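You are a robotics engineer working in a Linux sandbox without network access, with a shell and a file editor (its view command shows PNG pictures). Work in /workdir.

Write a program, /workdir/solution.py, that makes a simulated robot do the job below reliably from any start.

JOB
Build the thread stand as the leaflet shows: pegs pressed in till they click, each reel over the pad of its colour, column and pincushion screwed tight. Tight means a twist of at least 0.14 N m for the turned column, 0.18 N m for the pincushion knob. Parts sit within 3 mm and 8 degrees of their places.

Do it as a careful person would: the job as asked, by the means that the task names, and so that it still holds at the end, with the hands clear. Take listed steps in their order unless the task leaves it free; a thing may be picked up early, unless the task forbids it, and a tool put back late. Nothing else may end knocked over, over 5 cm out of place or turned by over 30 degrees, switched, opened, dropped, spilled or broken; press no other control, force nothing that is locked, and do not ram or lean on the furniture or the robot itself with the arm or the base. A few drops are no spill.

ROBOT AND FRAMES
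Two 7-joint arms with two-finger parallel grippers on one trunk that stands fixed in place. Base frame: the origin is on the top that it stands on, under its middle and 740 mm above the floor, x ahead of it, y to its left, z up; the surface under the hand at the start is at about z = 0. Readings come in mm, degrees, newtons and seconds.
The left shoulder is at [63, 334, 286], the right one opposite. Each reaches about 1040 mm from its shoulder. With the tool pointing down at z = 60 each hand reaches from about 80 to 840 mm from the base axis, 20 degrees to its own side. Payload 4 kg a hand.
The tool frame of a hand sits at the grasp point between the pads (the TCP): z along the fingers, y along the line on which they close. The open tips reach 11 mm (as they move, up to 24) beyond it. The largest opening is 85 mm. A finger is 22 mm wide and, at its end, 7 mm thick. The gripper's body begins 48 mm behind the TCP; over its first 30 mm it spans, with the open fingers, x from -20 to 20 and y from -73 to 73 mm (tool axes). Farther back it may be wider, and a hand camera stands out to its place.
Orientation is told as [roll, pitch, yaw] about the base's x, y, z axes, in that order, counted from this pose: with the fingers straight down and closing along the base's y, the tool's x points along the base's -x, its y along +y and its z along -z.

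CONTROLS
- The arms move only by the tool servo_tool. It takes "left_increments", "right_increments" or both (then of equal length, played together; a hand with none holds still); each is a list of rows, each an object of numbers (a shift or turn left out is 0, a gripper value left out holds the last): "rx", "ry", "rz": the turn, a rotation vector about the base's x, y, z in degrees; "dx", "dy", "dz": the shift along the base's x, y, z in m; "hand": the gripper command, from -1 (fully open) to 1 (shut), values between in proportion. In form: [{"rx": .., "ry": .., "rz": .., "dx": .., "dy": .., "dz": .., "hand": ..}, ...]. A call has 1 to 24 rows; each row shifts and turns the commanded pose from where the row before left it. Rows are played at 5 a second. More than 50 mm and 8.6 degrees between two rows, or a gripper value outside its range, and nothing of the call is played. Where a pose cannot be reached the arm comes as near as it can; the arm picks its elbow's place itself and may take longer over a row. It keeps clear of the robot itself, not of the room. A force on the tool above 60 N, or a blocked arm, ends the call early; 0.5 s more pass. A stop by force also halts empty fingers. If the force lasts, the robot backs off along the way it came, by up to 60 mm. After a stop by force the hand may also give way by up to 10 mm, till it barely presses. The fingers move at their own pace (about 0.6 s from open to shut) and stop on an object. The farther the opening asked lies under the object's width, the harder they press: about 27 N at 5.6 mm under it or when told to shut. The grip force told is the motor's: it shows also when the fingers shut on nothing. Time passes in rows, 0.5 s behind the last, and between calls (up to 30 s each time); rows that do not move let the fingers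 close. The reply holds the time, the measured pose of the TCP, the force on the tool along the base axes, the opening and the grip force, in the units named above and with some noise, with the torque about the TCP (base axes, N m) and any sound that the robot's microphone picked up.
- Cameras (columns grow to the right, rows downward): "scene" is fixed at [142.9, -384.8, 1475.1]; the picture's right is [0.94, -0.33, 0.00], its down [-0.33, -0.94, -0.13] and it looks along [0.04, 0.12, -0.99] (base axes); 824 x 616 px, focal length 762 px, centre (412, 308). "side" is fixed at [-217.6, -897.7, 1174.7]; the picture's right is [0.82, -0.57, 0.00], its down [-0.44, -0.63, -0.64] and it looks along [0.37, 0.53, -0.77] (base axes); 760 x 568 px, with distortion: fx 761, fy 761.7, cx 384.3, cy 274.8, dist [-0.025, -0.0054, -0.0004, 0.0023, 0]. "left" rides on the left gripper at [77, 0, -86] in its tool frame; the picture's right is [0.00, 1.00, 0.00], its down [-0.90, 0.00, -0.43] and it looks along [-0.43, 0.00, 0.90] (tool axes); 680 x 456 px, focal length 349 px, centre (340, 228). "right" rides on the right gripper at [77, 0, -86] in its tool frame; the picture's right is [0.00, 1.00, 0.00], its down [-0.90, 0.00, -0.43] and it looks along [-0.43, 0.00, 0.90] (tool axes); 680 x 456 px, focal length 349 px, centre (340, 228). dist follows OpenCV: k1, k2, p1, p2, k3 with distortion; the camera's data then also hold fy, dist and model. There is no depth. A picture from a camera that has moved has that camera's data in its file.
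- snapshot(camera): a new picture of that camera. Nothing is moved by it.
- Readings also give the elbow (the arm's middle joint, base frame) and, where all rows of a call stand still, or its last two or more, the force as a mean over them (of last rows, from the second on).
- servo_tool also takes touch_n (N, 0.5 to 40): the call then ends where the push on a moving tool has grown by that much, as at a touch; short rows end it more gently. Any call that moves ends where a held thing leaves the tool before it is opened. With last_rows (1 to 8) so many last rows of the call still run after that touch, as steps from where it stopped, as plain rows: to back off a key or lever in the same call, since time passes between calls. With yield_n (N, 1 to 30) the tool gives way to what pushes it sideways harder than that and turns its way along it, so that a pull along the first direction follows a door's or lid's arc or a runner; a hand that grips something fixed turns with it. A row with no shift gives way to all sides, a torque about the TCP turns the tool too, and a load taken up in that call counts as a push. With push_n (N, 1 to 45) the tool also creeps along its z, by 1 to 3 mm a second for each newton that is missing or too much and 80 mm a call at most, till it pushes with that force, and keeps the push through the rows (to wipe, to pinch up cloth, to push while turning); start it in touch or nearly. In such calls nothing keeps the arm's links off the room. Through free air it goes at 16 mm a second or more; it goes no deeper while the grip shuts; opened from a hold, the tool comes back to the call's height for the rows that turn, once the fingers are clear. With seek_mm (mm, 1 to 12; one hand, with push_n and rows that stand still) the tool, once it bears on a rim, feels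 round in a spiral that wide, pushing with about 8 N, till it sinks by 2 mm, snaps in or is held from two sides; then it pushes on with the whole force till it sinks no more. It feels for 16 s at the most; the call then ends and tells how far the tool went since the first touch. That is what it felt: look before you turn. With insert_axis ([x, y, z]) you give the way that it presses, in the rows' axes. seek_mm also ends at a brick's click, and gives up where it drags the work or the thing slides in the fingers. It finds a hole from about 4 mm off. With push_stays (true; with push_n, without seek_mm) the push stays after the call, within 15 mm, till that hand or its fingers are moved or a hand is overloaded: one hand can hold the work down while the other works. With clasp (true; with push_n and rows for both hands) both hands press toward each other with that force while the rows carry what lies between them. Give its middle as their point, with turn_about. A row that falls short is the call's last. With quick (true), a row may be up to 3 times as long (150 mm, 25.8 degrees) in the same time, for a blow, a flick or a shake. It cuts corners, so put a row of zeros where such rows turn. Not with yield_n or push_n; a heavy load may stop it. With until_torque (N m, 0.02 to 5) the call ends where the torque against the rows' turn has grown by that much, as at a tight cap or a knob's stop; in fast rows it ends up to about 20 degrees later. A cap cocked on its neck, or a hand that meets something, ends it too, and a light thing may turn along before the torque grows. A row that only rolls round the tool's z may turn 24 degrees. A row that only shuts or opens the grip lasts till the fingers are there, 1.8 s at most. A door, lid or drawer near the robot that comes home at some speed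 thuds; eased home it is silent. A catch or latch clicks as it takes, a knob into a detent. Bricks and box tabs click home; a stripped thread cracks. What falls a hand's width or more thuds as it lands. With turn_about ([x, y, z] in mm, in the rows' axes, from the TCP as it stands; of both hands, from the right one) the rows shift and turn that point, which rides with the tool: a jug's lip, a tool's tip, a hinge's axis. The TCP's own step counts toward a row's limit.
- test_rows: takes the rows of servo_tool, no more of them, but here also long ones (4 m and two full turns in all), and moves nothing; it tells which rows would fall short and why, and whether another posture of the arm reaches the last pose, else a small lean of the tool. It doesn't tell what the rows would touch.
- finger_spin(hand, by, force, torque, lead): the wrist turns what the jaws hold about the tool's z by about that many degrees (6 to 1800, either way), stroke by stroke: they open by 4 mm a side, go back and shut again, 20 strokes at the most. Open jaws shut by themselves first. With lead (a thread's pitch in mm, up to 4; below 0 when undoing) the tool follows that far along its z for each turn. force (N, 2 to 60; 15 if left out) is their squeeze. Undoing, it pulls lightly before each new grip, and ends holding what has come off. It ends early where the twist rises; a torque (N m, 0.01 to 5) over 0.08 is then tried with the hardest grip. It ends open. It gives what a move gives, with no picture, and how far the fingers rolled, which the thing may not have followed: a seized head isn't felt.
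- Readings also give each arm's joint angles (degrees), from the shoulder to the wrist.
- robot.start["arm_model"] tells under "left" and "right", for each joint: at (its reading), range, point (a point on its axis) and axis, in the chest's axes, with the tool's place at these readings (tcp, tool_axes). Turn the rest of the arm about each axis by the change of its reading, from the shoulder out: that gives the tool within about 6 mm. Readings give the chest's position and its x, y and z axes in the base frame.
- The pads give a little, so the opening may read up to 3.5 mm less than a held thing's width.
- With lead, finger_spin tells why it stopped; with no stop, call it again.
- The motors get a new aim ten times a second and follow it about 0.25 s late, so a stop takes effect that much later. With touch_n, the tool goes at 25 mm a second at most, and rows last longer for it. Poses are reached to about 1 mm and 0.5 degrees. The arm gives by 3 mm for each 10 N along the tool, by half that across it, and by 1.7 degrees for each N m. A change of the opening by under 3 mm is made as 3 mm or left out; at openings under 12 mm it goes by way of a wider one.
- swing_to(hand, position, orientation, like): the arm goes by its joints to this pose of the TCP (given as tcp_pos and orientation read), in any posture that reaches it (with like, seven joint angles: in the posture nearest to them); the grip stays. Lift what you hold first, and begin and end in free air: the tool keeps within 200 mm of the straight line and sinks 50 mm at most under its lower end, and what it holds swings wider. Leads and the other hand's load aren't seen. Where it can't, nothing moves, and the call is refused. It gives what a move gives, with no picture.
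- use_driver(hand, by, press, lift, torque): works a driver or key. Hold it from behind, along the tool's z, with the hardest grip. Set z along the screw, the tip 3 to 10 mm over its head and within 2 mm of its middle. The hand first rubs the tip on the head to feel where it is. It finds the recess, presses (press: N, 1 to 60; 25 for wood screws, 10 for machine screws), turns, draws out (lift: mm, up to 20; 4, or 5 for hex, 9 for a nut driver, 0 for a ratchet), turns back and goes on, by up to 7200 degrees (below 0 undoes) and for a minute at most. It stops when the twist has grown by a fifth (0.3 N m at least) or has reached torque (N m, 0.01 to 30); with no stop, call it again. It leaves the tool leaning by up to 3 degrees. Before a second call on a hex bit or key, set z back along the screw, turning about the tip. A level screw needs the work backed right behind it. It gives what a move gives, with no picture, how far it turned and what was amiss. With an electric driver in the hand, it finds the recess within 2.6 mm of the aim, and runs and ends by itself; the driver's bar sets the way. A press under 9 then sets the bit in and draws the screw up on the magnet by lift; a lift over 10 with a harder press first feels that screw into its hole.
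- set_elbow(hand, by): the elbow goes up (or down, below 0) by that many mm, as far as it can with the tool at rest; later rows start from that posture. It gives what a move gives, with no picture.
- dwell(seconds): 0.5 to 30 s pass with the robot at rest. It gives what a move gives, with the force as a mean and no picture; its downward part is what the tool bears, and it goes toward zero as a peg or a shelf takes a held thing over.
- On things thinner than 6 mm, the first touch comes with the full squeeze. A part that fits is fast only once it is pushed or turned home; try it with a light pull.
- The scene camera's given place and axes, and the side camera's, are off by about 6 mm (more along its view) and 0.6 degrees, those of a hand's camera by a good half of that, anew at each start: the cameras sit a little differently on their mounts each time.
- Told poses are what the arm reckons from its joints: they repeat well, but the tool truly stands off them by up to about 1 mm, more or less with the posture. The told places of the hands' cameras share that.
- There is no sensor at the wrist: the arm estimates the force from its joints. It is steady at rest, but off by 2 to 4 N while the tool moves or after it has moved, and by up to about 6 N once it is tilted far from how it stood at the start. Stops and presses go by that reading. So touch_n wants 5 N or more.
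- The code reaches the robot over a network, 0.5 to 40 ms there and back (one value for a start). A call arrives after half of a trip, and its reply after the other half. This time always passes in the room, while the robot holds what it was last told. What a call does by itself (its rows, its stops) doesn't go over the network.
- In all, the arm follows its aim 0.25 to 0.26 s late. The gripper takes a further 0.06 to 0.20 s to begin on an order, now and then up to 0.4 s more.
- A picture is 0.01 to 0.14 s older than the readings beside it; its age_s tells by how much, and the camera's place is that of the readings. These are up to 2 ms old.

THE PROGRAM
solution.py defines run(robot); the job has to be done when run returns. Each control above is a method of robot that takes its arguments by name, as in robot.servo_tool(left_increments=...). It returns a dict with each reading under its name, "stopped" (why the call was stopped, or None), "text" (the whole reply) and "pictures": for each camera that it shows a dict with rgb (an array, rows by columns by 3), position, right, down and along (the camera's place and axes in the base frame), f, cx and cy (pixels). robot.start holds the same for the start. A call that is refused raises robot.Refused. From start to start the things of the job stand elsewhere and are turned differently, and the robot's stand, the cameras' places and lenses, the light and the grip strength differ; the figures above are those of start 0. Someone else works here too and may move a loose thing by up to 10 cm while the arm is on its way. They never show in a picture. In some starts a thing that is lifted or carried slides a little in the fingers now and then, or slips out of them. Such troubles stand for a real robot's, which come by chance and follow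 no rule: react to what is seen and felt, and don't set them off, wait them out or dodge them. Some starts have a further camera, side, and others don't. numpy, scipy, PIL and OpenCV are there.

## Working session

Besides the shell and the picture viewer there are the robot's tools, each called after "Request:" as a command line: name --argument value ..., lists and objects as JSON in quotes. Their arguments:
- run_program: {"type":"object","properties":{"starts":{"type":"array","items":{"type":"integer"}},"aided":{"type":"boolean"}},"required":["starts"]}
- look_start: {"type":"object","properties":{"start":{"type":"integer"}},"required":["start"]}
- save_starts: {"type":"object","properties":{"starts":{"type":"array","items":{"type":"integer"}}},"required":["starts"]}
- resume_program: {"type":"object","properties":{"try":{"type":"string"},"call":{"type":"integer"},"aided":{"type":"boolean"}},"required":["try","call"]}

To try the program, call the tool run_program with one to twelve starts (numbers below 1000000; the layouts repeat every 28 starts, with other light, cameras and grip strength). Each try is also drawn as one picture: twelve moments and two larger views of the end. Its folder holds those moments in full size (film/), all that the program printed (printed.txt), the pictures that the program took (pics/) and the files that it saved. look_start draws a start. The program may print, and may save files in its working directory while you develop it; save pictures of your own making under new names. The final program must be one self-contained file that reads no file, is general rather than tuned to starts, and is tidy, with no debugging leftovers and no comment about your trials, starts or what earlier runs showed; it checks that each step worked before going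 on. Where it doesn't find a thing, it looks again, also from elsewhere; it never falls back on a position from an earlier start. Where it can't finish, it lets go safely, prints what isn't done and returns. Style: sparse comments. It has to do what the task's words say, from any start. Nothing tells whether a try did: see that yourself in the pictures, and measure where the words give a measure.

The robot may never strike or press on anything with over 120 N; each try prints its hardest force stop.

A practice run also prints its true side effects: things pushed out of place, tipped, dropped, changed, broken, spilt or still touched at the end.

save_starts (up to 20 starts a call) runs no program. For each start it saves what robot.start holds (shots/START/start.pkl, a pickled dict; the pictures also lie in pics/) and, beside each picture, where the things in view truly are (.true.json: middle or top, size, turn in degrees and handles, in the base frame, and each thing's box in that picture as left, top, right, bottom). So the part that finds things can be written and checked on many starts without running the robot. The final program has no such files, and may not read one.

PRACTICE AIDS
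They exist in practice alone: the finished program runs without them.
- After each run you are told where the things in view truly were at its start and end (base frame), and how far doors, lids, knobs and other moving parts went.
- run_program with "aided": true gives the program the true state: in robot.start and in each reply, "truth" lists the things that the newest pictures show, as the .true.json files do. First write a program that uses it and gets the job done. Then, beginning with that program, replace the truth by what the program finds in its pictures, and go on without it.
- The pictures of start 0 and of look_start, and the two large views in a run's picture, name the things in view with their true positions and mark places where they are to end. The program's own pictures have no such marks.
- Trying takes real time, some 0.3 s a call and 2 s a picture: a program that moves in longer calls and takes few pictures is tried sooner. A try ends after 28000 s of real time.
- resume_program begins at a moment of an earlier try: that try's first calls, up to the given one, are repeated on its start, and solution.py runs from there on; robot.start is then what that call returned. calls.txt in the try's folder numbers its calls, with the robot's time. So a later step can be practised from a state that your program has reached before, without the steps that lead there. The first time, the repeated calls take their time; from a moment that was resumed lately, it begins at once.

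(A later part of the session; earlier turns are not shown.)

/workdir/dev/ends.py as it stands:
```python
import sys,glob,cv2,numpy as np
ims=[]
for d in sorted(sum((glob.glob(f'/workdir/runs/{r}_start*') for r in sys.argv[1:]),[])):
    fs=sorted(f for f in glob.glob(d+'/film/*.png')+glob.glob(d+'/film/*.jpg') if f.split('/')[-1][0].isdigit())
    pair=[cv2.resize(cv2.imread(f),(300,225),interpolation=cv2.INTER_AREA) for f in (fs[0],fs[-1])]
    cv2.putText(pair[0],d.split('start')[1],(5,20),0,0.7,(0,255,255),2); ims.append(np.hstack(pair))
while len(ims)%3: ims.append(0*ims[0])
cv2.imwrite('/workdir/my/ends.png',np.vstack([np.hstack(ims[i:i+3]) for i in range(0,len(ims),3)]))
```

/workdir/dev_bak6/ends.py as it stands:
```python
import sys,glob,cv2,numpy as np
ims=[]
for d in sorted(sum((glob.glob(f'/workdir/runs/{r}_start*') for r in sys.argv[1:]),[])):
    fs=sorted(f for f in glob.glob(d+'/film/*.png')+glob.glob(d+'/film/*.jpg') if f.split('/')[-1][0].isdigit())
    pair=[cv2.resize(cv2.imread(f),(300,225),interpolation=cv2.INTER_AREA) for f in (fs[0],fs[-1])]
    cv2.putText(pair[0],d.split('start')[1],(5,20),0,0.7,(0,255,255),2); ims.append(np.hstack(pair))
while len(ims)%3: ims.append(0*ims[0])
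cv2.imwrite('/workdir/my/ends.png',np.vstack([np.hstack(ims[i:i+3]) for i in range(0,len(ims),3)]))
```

View /workdir/my/ends.png

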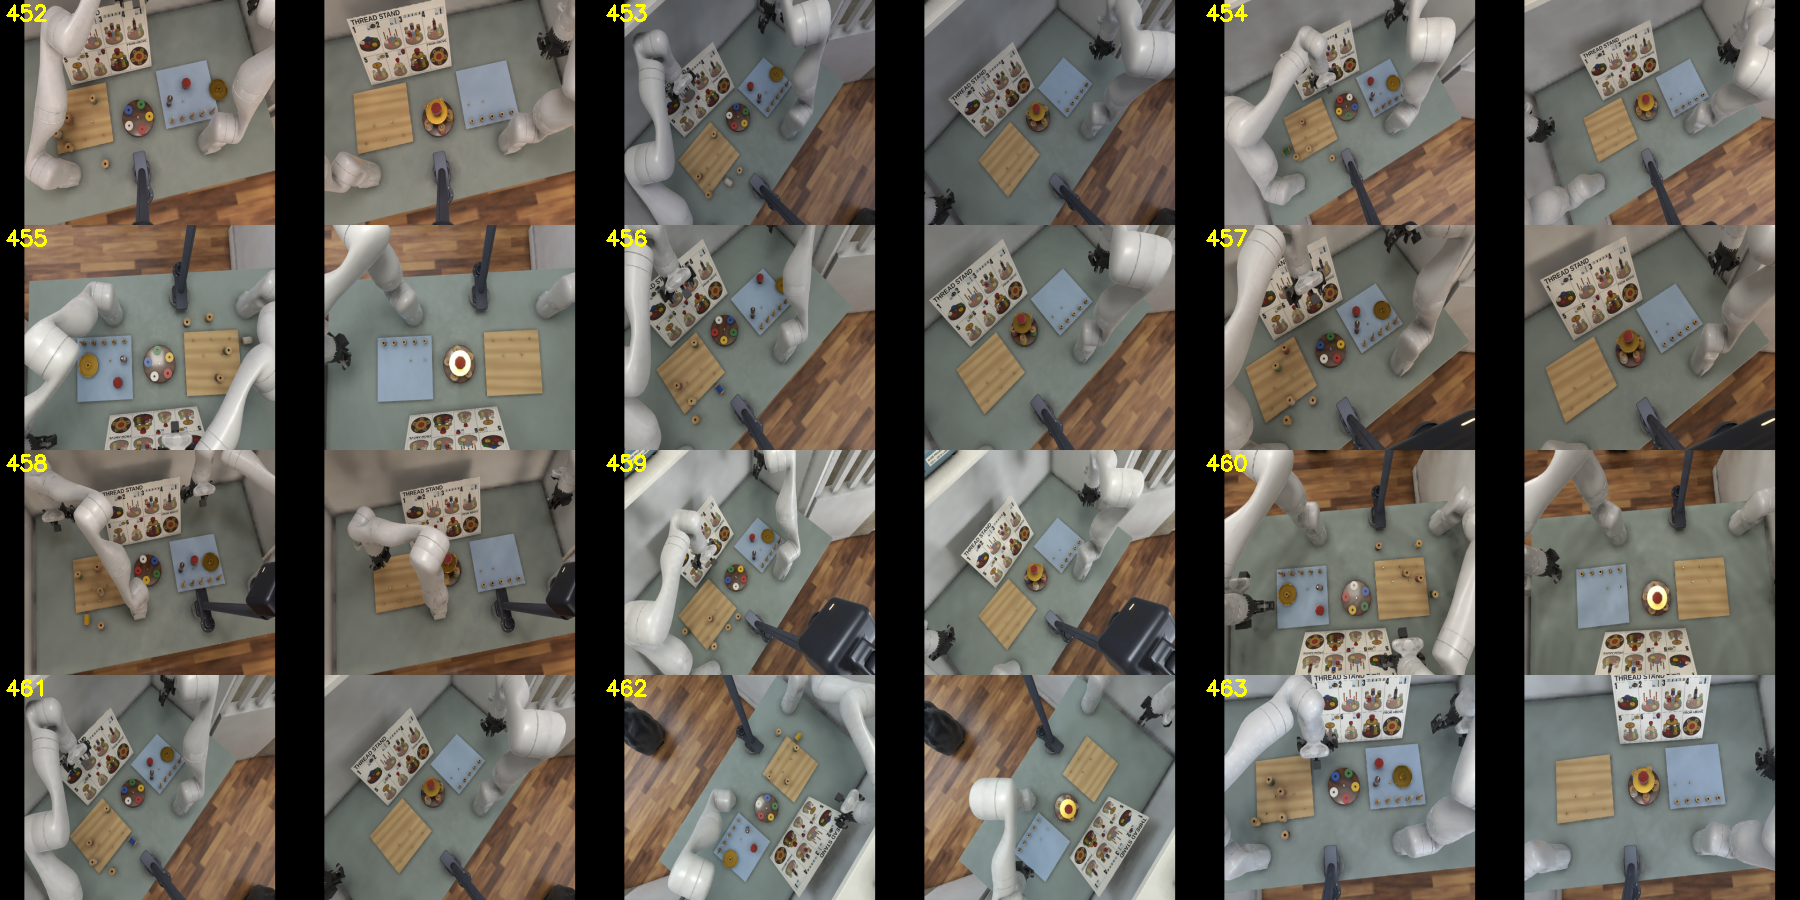

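Request:
run_program --starts '[464,465,466,467]'

```text
start 464: the program ran to its end; ended at 834 s after 392 calls; force stops 0; side effects: none; picture: runs/055_start464/film.png
truly, at the start (base frame, mm): thread stand foot middle [254.0, 206.0, 18.0], turned -85.0 degrees; red cotton reel middle [236.0, 616.0, 15.0], turned 3.0 degrees; yellow cotton reel middle [115.0, 532.0, 23.0], turned 170.0 degrees; green cotton reel middle [237.0, 447.0, 31.0], turned 6.0 degrees; blue cotton reel middle [162.0, 370.0, 31.0], turned 103.0 degrees; white cotton reel middle [109.0, 441.0, 23.0], turned -103.0 degrees; pin dish middle [249.0, -210.0, 16.0], turned 96.0 degrees; wooden peg middle [175.0, 20.0, 42.0], turned -90.0 degrees; wooden peg middle [175.0, -30.0, 42.0], turned -90.0 degrees; wooden peg middle [175.0, -80.0, 42.0], turned -90.0 degrees; wooden peg middle [175.0, -130.0, 42.0], turned -90.0 degrees; wooden peg middle [175.0, -180.0, 42.0], turned -90.0 degrees; turned column middle [250.0, 20.0, 63.0], turned -90.0 degrees; pincushion knob middle [340.0, -97.0, 33.0], turned 50.0 degrees; thread stand leaflet middle [543.0, 309.0, 133.0], turned -94.0 degrees; thread stand board middle [280.0, -80.0, 12.0], turned -90.0 degrees
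truly, at the end (base frame, mm): thread stand foot middle [254.0, 206.0, 18.0], turned -85.0 degrees; red cotton reel middle [199.0, 201.0, 56.0], turned -120.0 degrees; yellow cotton reel middle [242.0, 153.0, 56.0], turned 115.0 degrees; green cotton reel middle [302.0, 179.0, 56.0], turned -37.0 degrees; blue cotton reel middle [295.0, 243.0, 56.0], turned 98.0 degrees; white cotton reel middle [231.0, 257.0, 56.0], turned -165.0 degrees; pin dish middle [254.0, 206.0, 115.0], turned 129.0 degrees; wooden peg middle [199.0, 201.0, 56.0], turned -94.0 degrees; wooden peg middle [242.0, 153.0, 56.0], turned -90.0 degrees; wooden peg middle [301.0, 178.0, 56.0], turned -87.0 degrees; wooden peg middle [295.0, 243.0, 56.0], turned -67.0 degrees; wooden peg middle [232.0, 257.0, 56.0], turned -136.0 degrees; turned column middle [254.0, 206.0, 77.0], turned -73.0 degrees; pincushion knob middle [254.0, 206.0, 148.0], turned 92.0 degrees; reel board middle [280.0, 450.0, 9.0], turned -90.0 degrees; thread stand board middle [280.0, -81.0, 12.0], turned -90.0 degrees
The thread stand is built.

start 465: the program ran to its end; ended at 867 s after 389 calls; force stops 0; side effects: none; picture: runs/055_start465/film.png
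truly, at the start (base frame, mm): thread stand foot middle [285.0, -68.0, 18.0], turned 46.0 degrees; red cotton reel middle [401.0, 110.0, 31.0], turned -81.0 degrees; yellow cotton reel middle [222.0, 373.0, 15.0], turned 178.0 degrees; green cotton reel middle [293.0, 361.0, 23.0], turned -176.0 degrees; blue cotton reel middle [150.0, 143.0, 23.0], turned 164.0 degrees; white cotton reel middle [265.0, 267.0, 31.0], turned -122.0 degrees; pin dish middle [314.0, -479.0, 14.0], turned -89.0 degrees; wooden peg middle [225.0, -230.0, 42.0], turned -90.0 degrees; wooden peg middle [225.0, -280.0, 42.0], turned -90.0 degrees; wooden peg middle [225.0, -330.0, 42.0], turned -90.0 degrees; wooden peg middle [225.0, -380.0, 42.0], turned -90.0 degrees; wooden peg middle [225.0, -430.0, 42.0], turned -90.0 degrees; turned column middle [300.0, -230.0, 63.0], turned -90.0 degrees; pincushion knob middle [371.0, -283.0, 33.0], turned 178.0 degrees; thread stand leaflet middle [586.0, 17.0, 133.0], turned -87.0 degrees; thread stand board middle [330.0, -330.0, 12.0], turned -90.0 degrees
truly, at the end (base frame, mm): thread stand foot middle [285.0, -68.0, 18.0], turned 46.0 degrees; red cotton reel middle [325.0, -106.0, 56.0], turned -80.0 degrees; yellow cotton reel middle [333.0, -42.0, 56.0], turned 76.0 degrees; green cotton reel middle [275.0, -14.0, 56.0], turned 145.0 degrees; blue cotton reel middle [231.0, -61.0, 56.0], turned 145.0 degrees; white cotton reel middle [261.0, -118.0, 56.0], turned -175.0 degrees; pin dish middle [285.0, -68.0, 115.0], turned -30.0 degrees; wooden peg middle [324.0, -106.0, 56.0], turned -102.0 degrees; wooden peg middle [333.0, -42.0, 56.0], turned -80.0 degrees; wooden peg middle [275.0, -14.0, 56.0], turned -88.0 degrees;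 wooden peg middle [230.0, -60.0, 56.0], turned -20.0 degrees; wooden peg middle [261.0, -117.0, 56.0], turned -34.0 degrees; turned column middle [285.0, -68.0, 77.0], turned -92.0 degrees; pincushion knob middle [285.0, -68.0, 148.0], turned -144.0 degrees; thread stand board middle [330.0, -329.0, 12.0], turned -90.0 degrees; reel board middle [330.0, 200.0, 9.0], turned -90.0 degrees
The thread stand is built.

start 466: the program ran to its end; ended at 858 s after 391 calls; force stops 0; side effects: none; picture: runs/055_start466/film.png
truly, at the start (base frame, mm): thread stand foot middle [223.0, -23.0, 18.0], turned -72.0 degrees; red cotton reel middle [324.0, 148.0, 31.0], turned 176.0 degrees; yellow cotton reel middle [218.0, 276.0, 31.0], turned 18.0 degrees; green cotton reel middle [234.0, 436.0, 15.0], turned -7.0 degrees; blue cotton reel middle [78.0, 239.0, 23.0], turned -67.0 degrees; white cotton reel middle [130.0, 391.0, 26.0], turned 91.0 degrees; pin dish middle [259.0, -314.0, 16.0], turned 89.0 degrees; wooden peg middle [175.0, -180.0, 42.0], turned -90.0 degrees; wooden peg middle [175.0, -230.0, 42.0], turned -90.0 degrees; wooden peg middle [175.0, -280.0, 42.0], turned -90.0 degrees; wooden peg middle [175.0, -330.0, 42.0], turned -90.0 degrees; wooden peg middle [175.0, -380.0, 42.0], turned -90.0 degrees; turned column middle [250.0, -180.0, 63.0], turned -90.0 degrees; pincushion knob middle [364.0, -179.0, 33.0], turned -164.0 degrees; thread stand leaflet middle [546.0, 69.0, 133.0], turned -88.0 degrees; thread stand board middle [280.0, -280.0, 12.0], turned -90.0 degrees
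truly, at the end (base frame, mm): thread stand foot middle [223.0, -23.0, 18.0], turned -72.0 degrees; red cotton reel middle [171.0, -41.0, 56.0], turned 149.0 degrees; yellow cotton reel middle [223.0, -78.0, 56.0], turned 16.0 degrees; green cotton reel middle [275.0, -40.0, 56.0], turned -120.0 degrees; blue cotton reel middle [255.0, 21.0, 56.0], turned 44.0 degrees; white cotton reel middle [190.0, 21.0, 56.0], turned 60.0 degrees; pin dish middle [222.0, -23.0, 115.0], turned 45.0 degrees; wooden peg middle [170.0, -41.0, 56.0], turned -107.0 degrees; wooden peg middle [223.0, -78.0, 56.0], turned -91.0 degrees; wooden peg middle [275.0, -40.0, 56.0], turned -87.0 degrees; wooden peg middle [255.0, 21.0, 56.0], turned -158.0 degrees; wooden peg middle [190.0, 21.0, 56.0], turned 167.0 degrees; turned column middle [223.0, -23.0, 77.0], turned -75.0 degrees; pincushion knob middle [223.0, -23.0, 148.0], turned -160.0 degrees; thread stand board middle [280.0, -280.0, 12.0], turned -90.0 degrees; reel board middle [280.0, 250.0, 9.0], turned -90.0 degrees
The thread stand is built.

start 467: the program ran to its end; ended at 805 s after 377 calls; force stops 0; side effects: none; picture: runs/055_start467/film.png
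truly, at the start (base frame, mm): thread stand foot middle [272.0, -78.0, 18.0], turned -25.0 degrees; red cotton reel middle [404.0, 156.0, 31.0], turned 117.0 degrees; yellow cotton reel middle [158.0, 248.0, 23.0], turned -166.0 degrees; green cotton reel middle [371.0, 220.0, 31.0], turned -64.0 degrees; blue cotton reel middle [130.0, 177.0, 23.0], turned 139.0 degrees; white cotton reel middle [222.0, 268.0, 31.0], turned -4.0 degrees; pin dish middle [315.0, -443.0, 16.0], turned 22.0 degrees; wooden peg middle [225.0, -230.0, 42.0], turned -90.0 degrees; wooden peg middle [225.0, -280.0, 42.0], turned -90.0 degrees; wooden peg middle [225.0, -330.0, 42.0], turned -90.0 degrees; wooden peg middle [225.0, -380.0, 42.0], turned -90.0 degrees; wooden peg middle [225.0, -430.0, 42.0], turned -90.0 degrees; turned column middle [300.0, -230.0, 63.0], turned -90.0 degrees; pincushion knob middle [376.0, -266.0, 33.0], turned -151.0 degrees; thread stand leaflet middle [593.0, -28.0, 133.0], turned -88.0 degrees; thread stand board middle [330.0, -330.0, 12.0], turned -90.0 degrees
truly, at the end (base frame, mm): thread stand foot middle [272.0, -78.0, 18.0], turned -25.0 degrees; red cotton reel middle [249.0, -127.0, 56.0], turned 126.0 degrees; yellow cotton reel middle [312.0, -116.0, 56.0], turned -164.0 degrees; green cotton reel middle [320.0, -51.0, 56.0], turned -90.0 degrees; blue cotton reel middle [262.0, -24.0, 56.0], turned 111.0 degrees; white cotton reel middle [217.0, -71.0, 56.0], turned -14.0 degrees; pin dish middle [272.0, -78.0, 115.0], turned 74.0 degrees; wooden peg middle [249.0, -128.0, 56.0], turned -108.0 degrees; wooden peg middle [312.0, -116.0, 56.0], turned -78.0 degrees; wooden peg middle [320.0, -52.0, 56.0], turned -79.0 degrees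; wooden peg middle [262.0, -24.0, 56.0], turned -31.0 degrees; wooden peg middle [217.0, -71.0, 56.0], turned -18.0 degrees; turned column middle [272.0, -78.0, 77.0], turned -78.0 degrees; pincushion knob middle [272.0, -78.0, 148.0], turned -104.0 degrees; thread stand board middle [330.0, -330.0, 12.0], turned -90.0 degrees; reel board middle [330.0, 200.0, 9.0], turned -90.0 degrees
The thread stand is built.
```

```bash
cd /workdir && cmp solution.py keep/solution_053.py && echo same && wc -l solution.py && python -m py_compile solution.py && echo compiles && python dev/ends.py 055 2>&1 | tail -20; ls
```

```text
same
2091 solution.py
compiles
__pycache__
dev
dev_bak1
dev_bak2
dev_bak3
dev_bak4
dev_bak5
dev_bak6
dev_bak7
keep
my
pics
runs
shots
solution.py
start0
```

View /workdir/my/ends.png

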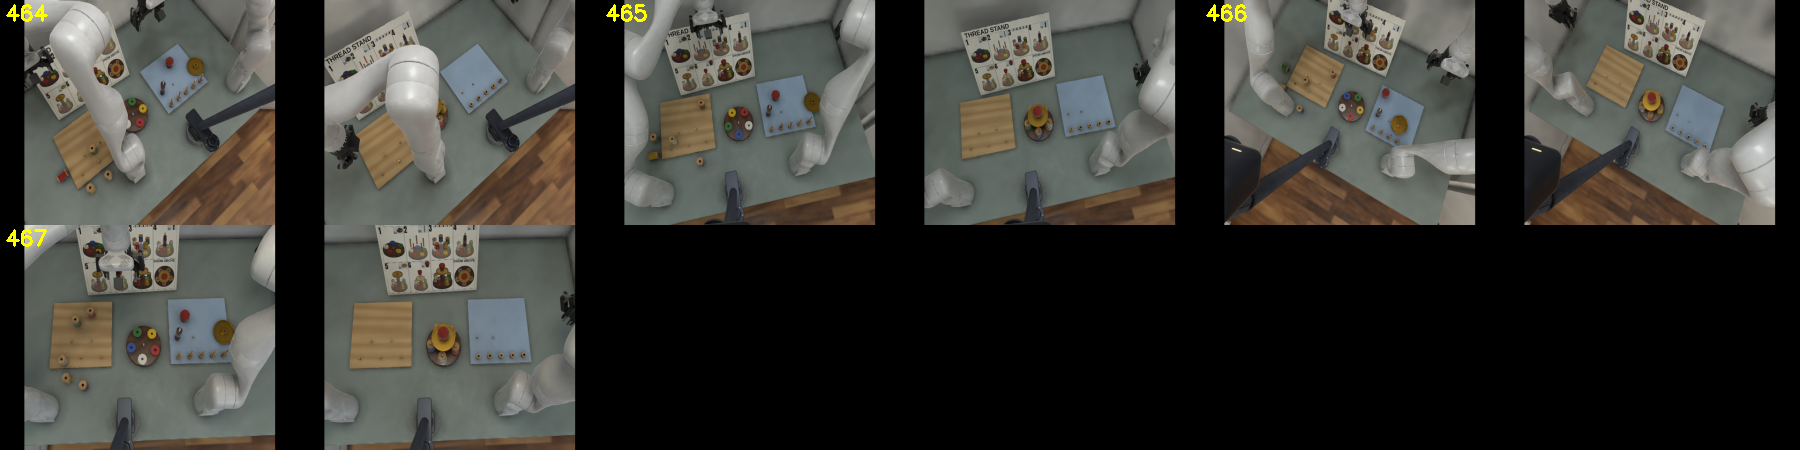

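```bash
cd /workdir && ls -la my/ends.png && cat dev/ends.py && ls runs | tail -8 && ls runs/$(ls runs | tail -1) && grep -nE "open\(|pickle|imread|imwrite|np\.load|truth|debug|DEBUG" solution.py | head; echo ---; grep -n "#" solution.py | head -60
```

```text
-rw-r--r-- 1 agent agent 643007 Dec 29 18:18 my/ends.png
import sys,glob,cv2,numpy as np
ims=[]
for d in sorted(sum((glob.glob(f'/workdir/runs/{r}_start*') for r in sys.argv[1:]),[])):
    fs=sorted(f for f in glob.glob(d+'/film/*.png')+glob.glob(d+'/film/*.jpg') if f.split('/')[-1][0].isdigit())
    pair=[cv2.resize(cv2.imread(f),(300,225),interpolation=cv2.INTER_AREA) for f in (fs[0],fs[-1])]
    cv2.putText(pair[0],d.split('start')[1],(5,20),0,0.7,(0,255,255),2); ims.append(np.hstack(pair))
while len(ims)%3: ims.append(0*ims[0])
cv2.imwrite('/workdir/my/ends.png',np.vstack([np.hstack(ims[i:i+3]) for i in range(0,len(ims),3)]))
054_start460
054_start461
054_start462
054_start463
055_start464
055_start465
055_start466
055_start467
calls.txt
film
film.png
pics
printed.txt
solution.py
---
27:# log red/green, log blue/green and log brightness over the table's; then the spreads of saturation, hue and brightness
285:# ---------------------------------------------------------------- arms
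546:# ---------------------------------------------------------------- cameras
681:# ---------------------------------------------------------------- finding things
1072:# ---------------------------------------------------------------- the scene
1088:# The leaflet's order; within a stage it is free.
1212:# ---------------------------------------------------------------- planning
1224:        # Lowered a little, so that fingertips may come close over what a part lies on.
1464:# ---------------------------------------------------------------- the job
1483:    # ------------------------------------------------------------ moving and looking
1621:    # ------------------------------------------------------------ picking up
1720:                # The arm judges its room beside the robot by the present opening.
1770:    # ------------------------------------------------------------ putting down
1817:    # ------------------------------------------------------------ fitting
1878:            # One picture cannot tell a slide from a tilt, so the part feels for its height beside the hole.
1915:                # Under load the hand creeps away from its shoulder, which would jam a peg.
2024:    # ------------------------------------------------------------ the whole
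```

View /workdir/runs/055_start464/film.png

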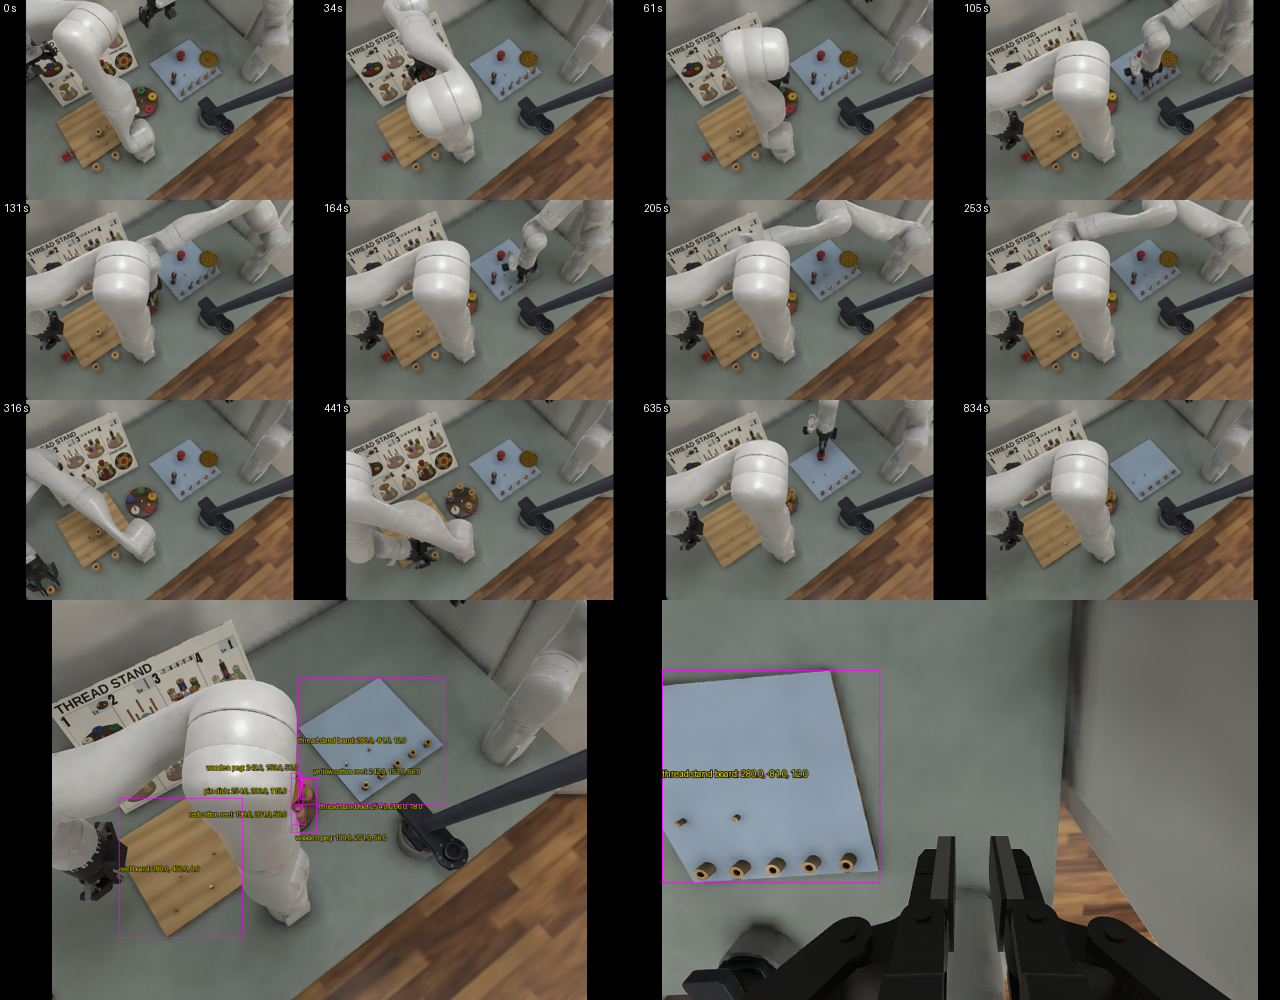

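```bash
cd /workdir && for d in runs/055_*; do echo "== $d"; cat $d/printed.txt; cmp $d/solution.py solution.py; done; d=$(ls -d runs/*_start452); echo "== $d"; cat $d/printed.txt; grep -n -i "block" $d/calls.txt | cut -c1-400; head -3 $d/calls.txt | cut -c1-300; wc -l $d/calls.txt
```

```text
== runs/055_start464
The thread stand is built.
== runs/055_start465
The thread stand is built.
== runs/055_start466
The thread stand is built.
== runs/055_start467
The thread stand is built.
== runs/054_start452
Setback: the left arm stopped in row 10 (left hand): the held thing left the tool.
Setback: the left arm stopped in row 3 (left hand): the arm was blocked (arm near the robot's body).
The thread stand is built.
1 1.0 s servo_tool
2 3.9 s servo_tool
3 11.2 s swing_to
428 runs/054_start452/calls.txt
```

```bash
cd /workdir && ls runs/055_start464/pics | grep -v json | tail -8; tail -14 runs/055_start464/calls.txt; echo; ls runs/054_start452/pics | grep -v json | tr '\n' ' '; echo; awk '{print $1,$2,$4}' runs/054_start452/calls.txt | tr '\n' ';' | cut -c1-12000; ls runs/054_start452/film
```

```text
381_right.png
393_right.png
396_right.png
406_right.png
412_right.png
415_right.png
424_right.png
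438_right.png
379 644.4 s servo_tool
380 644.4 s snapshot
381 645.6 s servo_tool
382 647.1 s servo_tool
383 647.9 s servo_tool
384 648.6 s servo_tool
385 649.3 s servo_tool
386 650.2 s servo_tool
387 699.9 s finger_spin
388 760.8 s finger_spin
389 828.2 s finger_spin
390 829.5 s servo_tool
391 829.5 s snapshot
392 834.1 s servo_tool

000_left.png 000_right.png 000_scene.png 000_side.png 010_left.png 012_left.png 015_left.png 017_left.png 019_right.png 022_right.png 024_right.png 026_right.png 029_left.png 031_left.png 033_right.png 036_right.png 041_left.png 045_left.png 051_left.png 058_right.png 063_right.png 068_right.png 077_left.png 086_left.png 102_left.png 113_left.png 125_left.png 137_left.png 145_left.png 154_left.png 169_left.png 180_left.png 194_left.png 205_left.png 219_left.png 232_left.png 234_left.png 236_left.png 239_left.png 241_right.png 243_right.png 245_right.png 247_right.png 249_left.png 251_left.png 253_right.png 255_right.png 265_right.png 273_right.png 282_right.png 286_right.png 293_right.png 301_right.png 304_right.png 313_right.png 322_right.png 326_left.png 336_left.png 342_left.png 345_left.png 353_left.png 362_left.png 371_left.png 380_left.png 383_left.png 391_left.png 394_left.png 408_left.png 416_right.png 423_right.png 433_right.png 441_left.png 451_left.png 454_left.png 472_left.png 
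1 1.0 servo_tool;2 3.9 servo_tool;3 11.2 swing_to;4 13.4 servo_tool;5 15.9 servo_tool;6 23.4 swing_to;7 25.5 servo_tool;8 25.6 snapshot;9 27.9 servo_tool;10 27.9 snapshot;11 29.7 servo_tool;12 29.7 snapshot;13 30.9 servo_tool;14 30.9 snapshot;15 32.8 servo_tool;16 32.9 snapshot;17 35.2 servo_tool;18 35.2 snapshot;19 37.0 servo_tool;20 37.0 snapshot;21 38.2 servo_tool;22 38.2 snapshot;23 40.2 servo_tool;24 40.3 snapshot;25 42.0 servo_tool;26 42.0 snapshot;27 44.7 servo_tool;28 44.8 snapshot;29 46.3 servo_tool;30 46.4 snapshot;31 51.4 servo_tool;32 51.5 test_rows;33 56.2 servo_tool;34 56.3 snapshot;35 56.3 test_rows;36 60.3 servo_tool;37 60.3 snapshot;38 62.1 set_elbow;39 62.2 test_rows;40 67.5 servo_tool;41 68.3 servo_tool;42 68.3 snapshot;43 73.2 servo_tool;44 77.4 swing_to;45 77.4 test_rows;46 81.8 servo_tool;47 81.8 snapshot;48 83.9 swing_to;49 84.0 test_rows;50 87.7 servo_tool;51 87.7 snapshot;52 87.8 test_rows;53 93.1 servo_tool;54 93.8 servo_tool;55 93.9 snapshot;56 111.8 servo_tool;57 114.1 servo_tool;58 116.5 servo_tool;59 118.4 servo_tool;60 118.5 test_rows;61 123.8 servo_tool;62 123.8 snapshot;63 124.8 servo_tool;64 128.4 servo_tool;65 129.3 servo_tool;66 130.8 servo_tool;67 130.9 test_rows;68 133.3 servo_tool;69 133.3 snapshot;70 134.4 servo_tool;71 135.7 servo_tool;72 136.5 servo_tool;73 137.2 servo_tool;74 137.9 servo_tool;75 139.6 servo_tool;76 141.0 servo_tool;77 142.3 servo_tool;78 143.7 servo_tool;79 144.6 servo_tool;80 146.3 set_elbow;81 146.3 test_rows;82 148.9 servo_tool;83 148.9 snapshot;84 149.9 servo_tool;85 153.5 servo_tool;86 154.2 servo_tool;87 154.9 servo_tool;88 155.7 servo_tool;89 156.8 servo_tool;90 158.2 servo_tool;91 158.2 test_rows;92 160.6 servo_tool;93 160.6 snapshot;94 161.7 servo_tool;95 163.2 servo_tool;96 164.0 servo_tool;97 164.7 servo_tool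;98 165.4 servo_tool;99 167.2 servo_tool;100 168.6 servo_tool;101 169.9 servo_tool;102 171.2 servo_tool;103 172.2 servo_tool;104 172.2 snapshot;105 172.4 test_rows;106 174.5 servo_tool;107 175.4 servo_tool;108 176.9 servo_tool;109 180.0 servo_tool;110 180.9 servo_tool;111 181.9 servo_tool;112 182.5 test_rows;113 186.4 servo_tool;114 186.4 snapshot;115 187.4 servo_tool;116 191.0 servo_tool;117 192.1 servo_tool;118 193.4 servo_tool;119 193.6 test_rows;120 197.3 servo_tool;121 197.3 snapshot;122 198.4 servo_tool;123 200.0 servo_tool;124 201.4 servo_tool;125 202.6 servo_tool;126 203.9 servo_tool;127 205.3 servo_tool;128 206.6 servo_tool;129 207.6 servo_tool;130 207.6 snapshot;131 207.8 test_rows;132 209.7 servo_tool;133 210.6 servo_tool;134 211.4 servo_tool;135 212.1 servo_tool;136 212.8 servo_tool;137 214.3 servo_tool;138 217.4 servo_tool;139 218.4 servo_tool;140 219.3 servo_tool;141 219.9 test_rows;142 223.1 servo_tool;143 223.1 snapshot;144 224.1 servo_tool;145 227.7 servo_tool;146 228.4 servo_tool;147 229.3 servo_tool;148 230.0 servo_tool;149 231.2 servo_tool;150 232.5 servo_tool;151 232.6 test_rows;152 236.6 servo_tool;153 236.6 snapshot;154 237.7 servo_tool;155 239.2 servo_tool;156 239.9 servo_tool;157 240.7 servo_tool;158 241.4 servo_tool;159 243.1 servo_tool;160 244.5 servo_tool;161 245.8 servo_tool;162 247.2 servo_tool;163 248.1 servo_tool;164 248.6 test_rows;165 252.6 servo_tool;166 252.6 snapshot;167 253.6 servo_tool;168 257.1 servo_tool;169 257.9 servo_tool;170 258.6 servo_tool;171 259.3 servo_tool;172 260.3 servo_tool;173 261.6 servo_tool;174 261.7 test_rows;175 266.2 servo_tool;176 266.3 snapshot;177 267.4 servo_tool;178 268.7 servo_tool;179 269.5 servo_tool;180 270.2 servo_tool;181 270.9 servo_tool;182 272.7 servo_tool;183 274.0 servo_tool;184 275.4 servo_tool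;185 276.7 servo_tool;186 277.6 servo_tool;187 278.2 test_rows;188 281.8 servo_tool;189 281.8 snapshot;190 283.0 servo_tool;191 286.1 servo_tool;192 286.9 servo_tool;193 288.3 servo_tool;194 289.6 servo_tool;195 289.7 test_rows;196 292.1 servo_tool;197 293.3 servo_tool;198 294.6 servo_tool;199 298.0 servo_tool;200 299.5 servo_tool;201 299.5 snapshot;202 301.1 servo_tool;203 301.1 snapshot;204 303.0 servo_tool;205 303.1 snapshot;206 304.2 servo_tool;207 304.2 snapshot;208 307.2 servo_tool;209 307.2 snapshot;210 308.8 servo_tool;211 308.8 snapshot;212 310.7 servo_tool;213 310.8 snapshot;214 311.9 servo_tool;215 312.0 snapshot;216 314.0 servo_tool;217 314.0 snapshot;218 315.6 servo_tool;219 315.6 snapshot;220 317.6 servo_tool;221 317.6 snapshot;222 319.2 servo_tool;223 319.2 snapshot;224 335.1 servo_tool;225 337.3 swing_to;226 337.4 test_rows;227 339.7 servo_tool;228 342.0 servo_tool;229 344.5 servo_tool;230 345.9 set_elbow;231 348.1 servo_tool;232 348.1 snapshot;233 349.3 servo_tool;234 352.4 servo_tool;235 353.5 servo_tool;236 354.9 servo_tool;237 355.0 test_rows;238 358.5 servo_tool;239 358.6 snapshot;240 359.7 servo_tool;241 361.3 servo_tool;242 362.0 servo_tool;243 362.7 servo_tool;244 363.6 servo_tool;245 367.6 servo_tool;246 368.5 servo_tool;247 369.9 servo_tool;248 369.9 snapshot;249 371.0 test_rows;250 373.9 servo_tool;251 374.0 snapshot;252 375.1 servo_tool;253 378.3 servo_tool;254 379.4 servo_tool;255 380.7 servo_tool;256 380.9 test_rows;257 383.6 servo_tool;258 383.6 snapshot;259 384.8 servo_tool;260 386.3 servo_tool;261 387.1 servo_tool;262 391.5 servo_tool;263 392.4 servo_tool;264 393.7 servo_tool;265 393.8 snapshot;266 394.9 test_rows;267 397.8 servo_tool;268 397.9 snapshot;269 399.0 servo_tool;270 402.2 servo_tool;271 402.9 servo_tool;272 403.6 servo_tool;273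 405.3 servo_tool;274 406.6 servo_tool;275 406.7 test_rows;276 409.3 servo_tool;277 409.3 snapshot;278 410.5 servo_tool;279 412.0 servo_tool;280 412.8 servo_tool;281 413.5 servo_tool;282 417.5 servo_tool;283 418.4 servo_tool;284 419.7 servo_tool;285 419.8 snapshot;286 425.4 servo_tool;287 425.4 test_rows;288 428.5 servo_tool;289 428.6 snapshot;290 429.7 servo_tool;291 432.9 servo_tool;292 433.6 servo_tool;293 434.3 servo_tool;294 435.5 servo_tool;295 436.8 servo_tool;296 436.9 test_rows;297 440.2 servo_tool;298 440.3 snapshot;299 441.5 servo_tool;300 443.0 servo_tool;301 447.3 servo_tool;302 448.2 servo_tool;303 449.5 servo_tool;304 449.6 snapshot;305 456.6 test_rows;306 459.0 servo_tool;307 459.0 snapshot;308 460.0 servo_tool;309 463.2 servo_tool;310 464.3 servo_tool;311 465.6 servo_tool;312 465.8 test_rows;313 472.4 servo_tool;314 472.4 snapshot;315 473.5 servo_tool;316 475.6 servo_tool;317 476.5 servo_tool;318 477.6 servo_tool;319 479.3 servo_tool;320 482.9 servo_tool;321 483.5 test_rows;322 487.1 servo_tool;323 487.1 snapshot;324 488.3 servo_tool;325 491.4 servo_tool;326 492.9 servo_tool;327 494.2 servo_tool;328 495.9 set_elbow;329 495.9 test_rows;330 498.3 servo_tool;331 498.3 snapshot;332 499.5 servo_tool;333 501.1 servo_tool;334 501.8 servo_tool;335 502.5 servo_tool;336 503.3 servo_tool;337 507.5 servo_tool;338 508.5 servo_tool;339 509.8 servo_tool;340 509.8 snapshot;341 510.9 test_rows;342 513.4 servo_tool;343 513.5 snapshot;344 514.5 servo_tool;345 518.0 servo_tool;346 519.0 servo_tool;347 520.3 servo_tool;348 520.4 test_rows;349 522.7 servo_tool;350 522.8 snapshot;351 523.8 test_rows;352 526.1 servo_tool;353 526.1 snapshot;354 526.2 test_rows;355 528.5 servo_tool;356 529.7 servo_tool;357 531.3 servo_tool;358 532.0 servo_tool;359 532.7 servo_tool;360 533.5 servo_tool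;361 534.8 servo_tool;362 583.4 finger_spin;363 649.9 finger_spin;364 651.3 servo_tool;365 651.3 snapshot;366 654.1 servo_tool;367 656.4 servo_tool;368 658.7 servo_tool;369 661.1 servo_tool;370 662.4 servo_tool;371 662.5 test_rows;372 665.4 servo_tool;373 665.4 snapshot;374 666.6 servo_tool;375 669.7 servo_tool;376 670.7 servo_tool;377 672.0 servo_tool;378 672.1 test_rows;379 676.2 servo_tool;380 676.3 snapshot;381 677.5 servo_tool;382 679.0 servo_tool;383 679.8 servo_tool;384 680.5 servo_tool;385 681.2 servo_tool;386 683.8 servo_tool;387 684.9 servo_tool;388 686.3 servo_tool;389 686.3 snapshot;390 691.5 servo_tool;391 691.5 test_rows;392 694.6 servo_tool;393 696.9 servo_tool;394 698.5 set_elbow;395 701.6 servo_tool;396 702.9 servo_tool;397 702.9 snapshot;398 703.9 servo_tool;399 707.0 servo_tool;400 707.8 servo_tool;401 708.5 servo_tool;402 709.4 servo_tool;403 711.0 servo_tool;404 712.3 servo_tool;405 712.4 test_rows;406 715.6 servo_tool;407 715.6 snapshot;408 716.7 test_rows;409 719.0 servo_tool;410 719.0 snapshot;411 719.9 set_elbow;412 719.9 test_rows;413 722.1 servo_tool;414 724.7 servo_tool;415 726.2 servo_tool;416 727.0 servo_tool;417 727.7 servo_tool;418 728.5 servo_tool;419 729.9 servo_tool;420 780.8 finger_spin;421 842.5 finger_spin;422 911.9 finger_spin;423 913.3 servo_tool;424 913.3 snapshot;425 915.9 servo_tool;426 918.3 servo_tool;427 920.6 servo_tool;428 922.7 servo_tool;
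00_0s.png
01_35s.png
02_73s.png
03_112s.png
04_141s.png
05_175s.png
06_244s.png
07_304s.png
08_394s.png
09_491s.png
10_781s.png
11_923s.png
```

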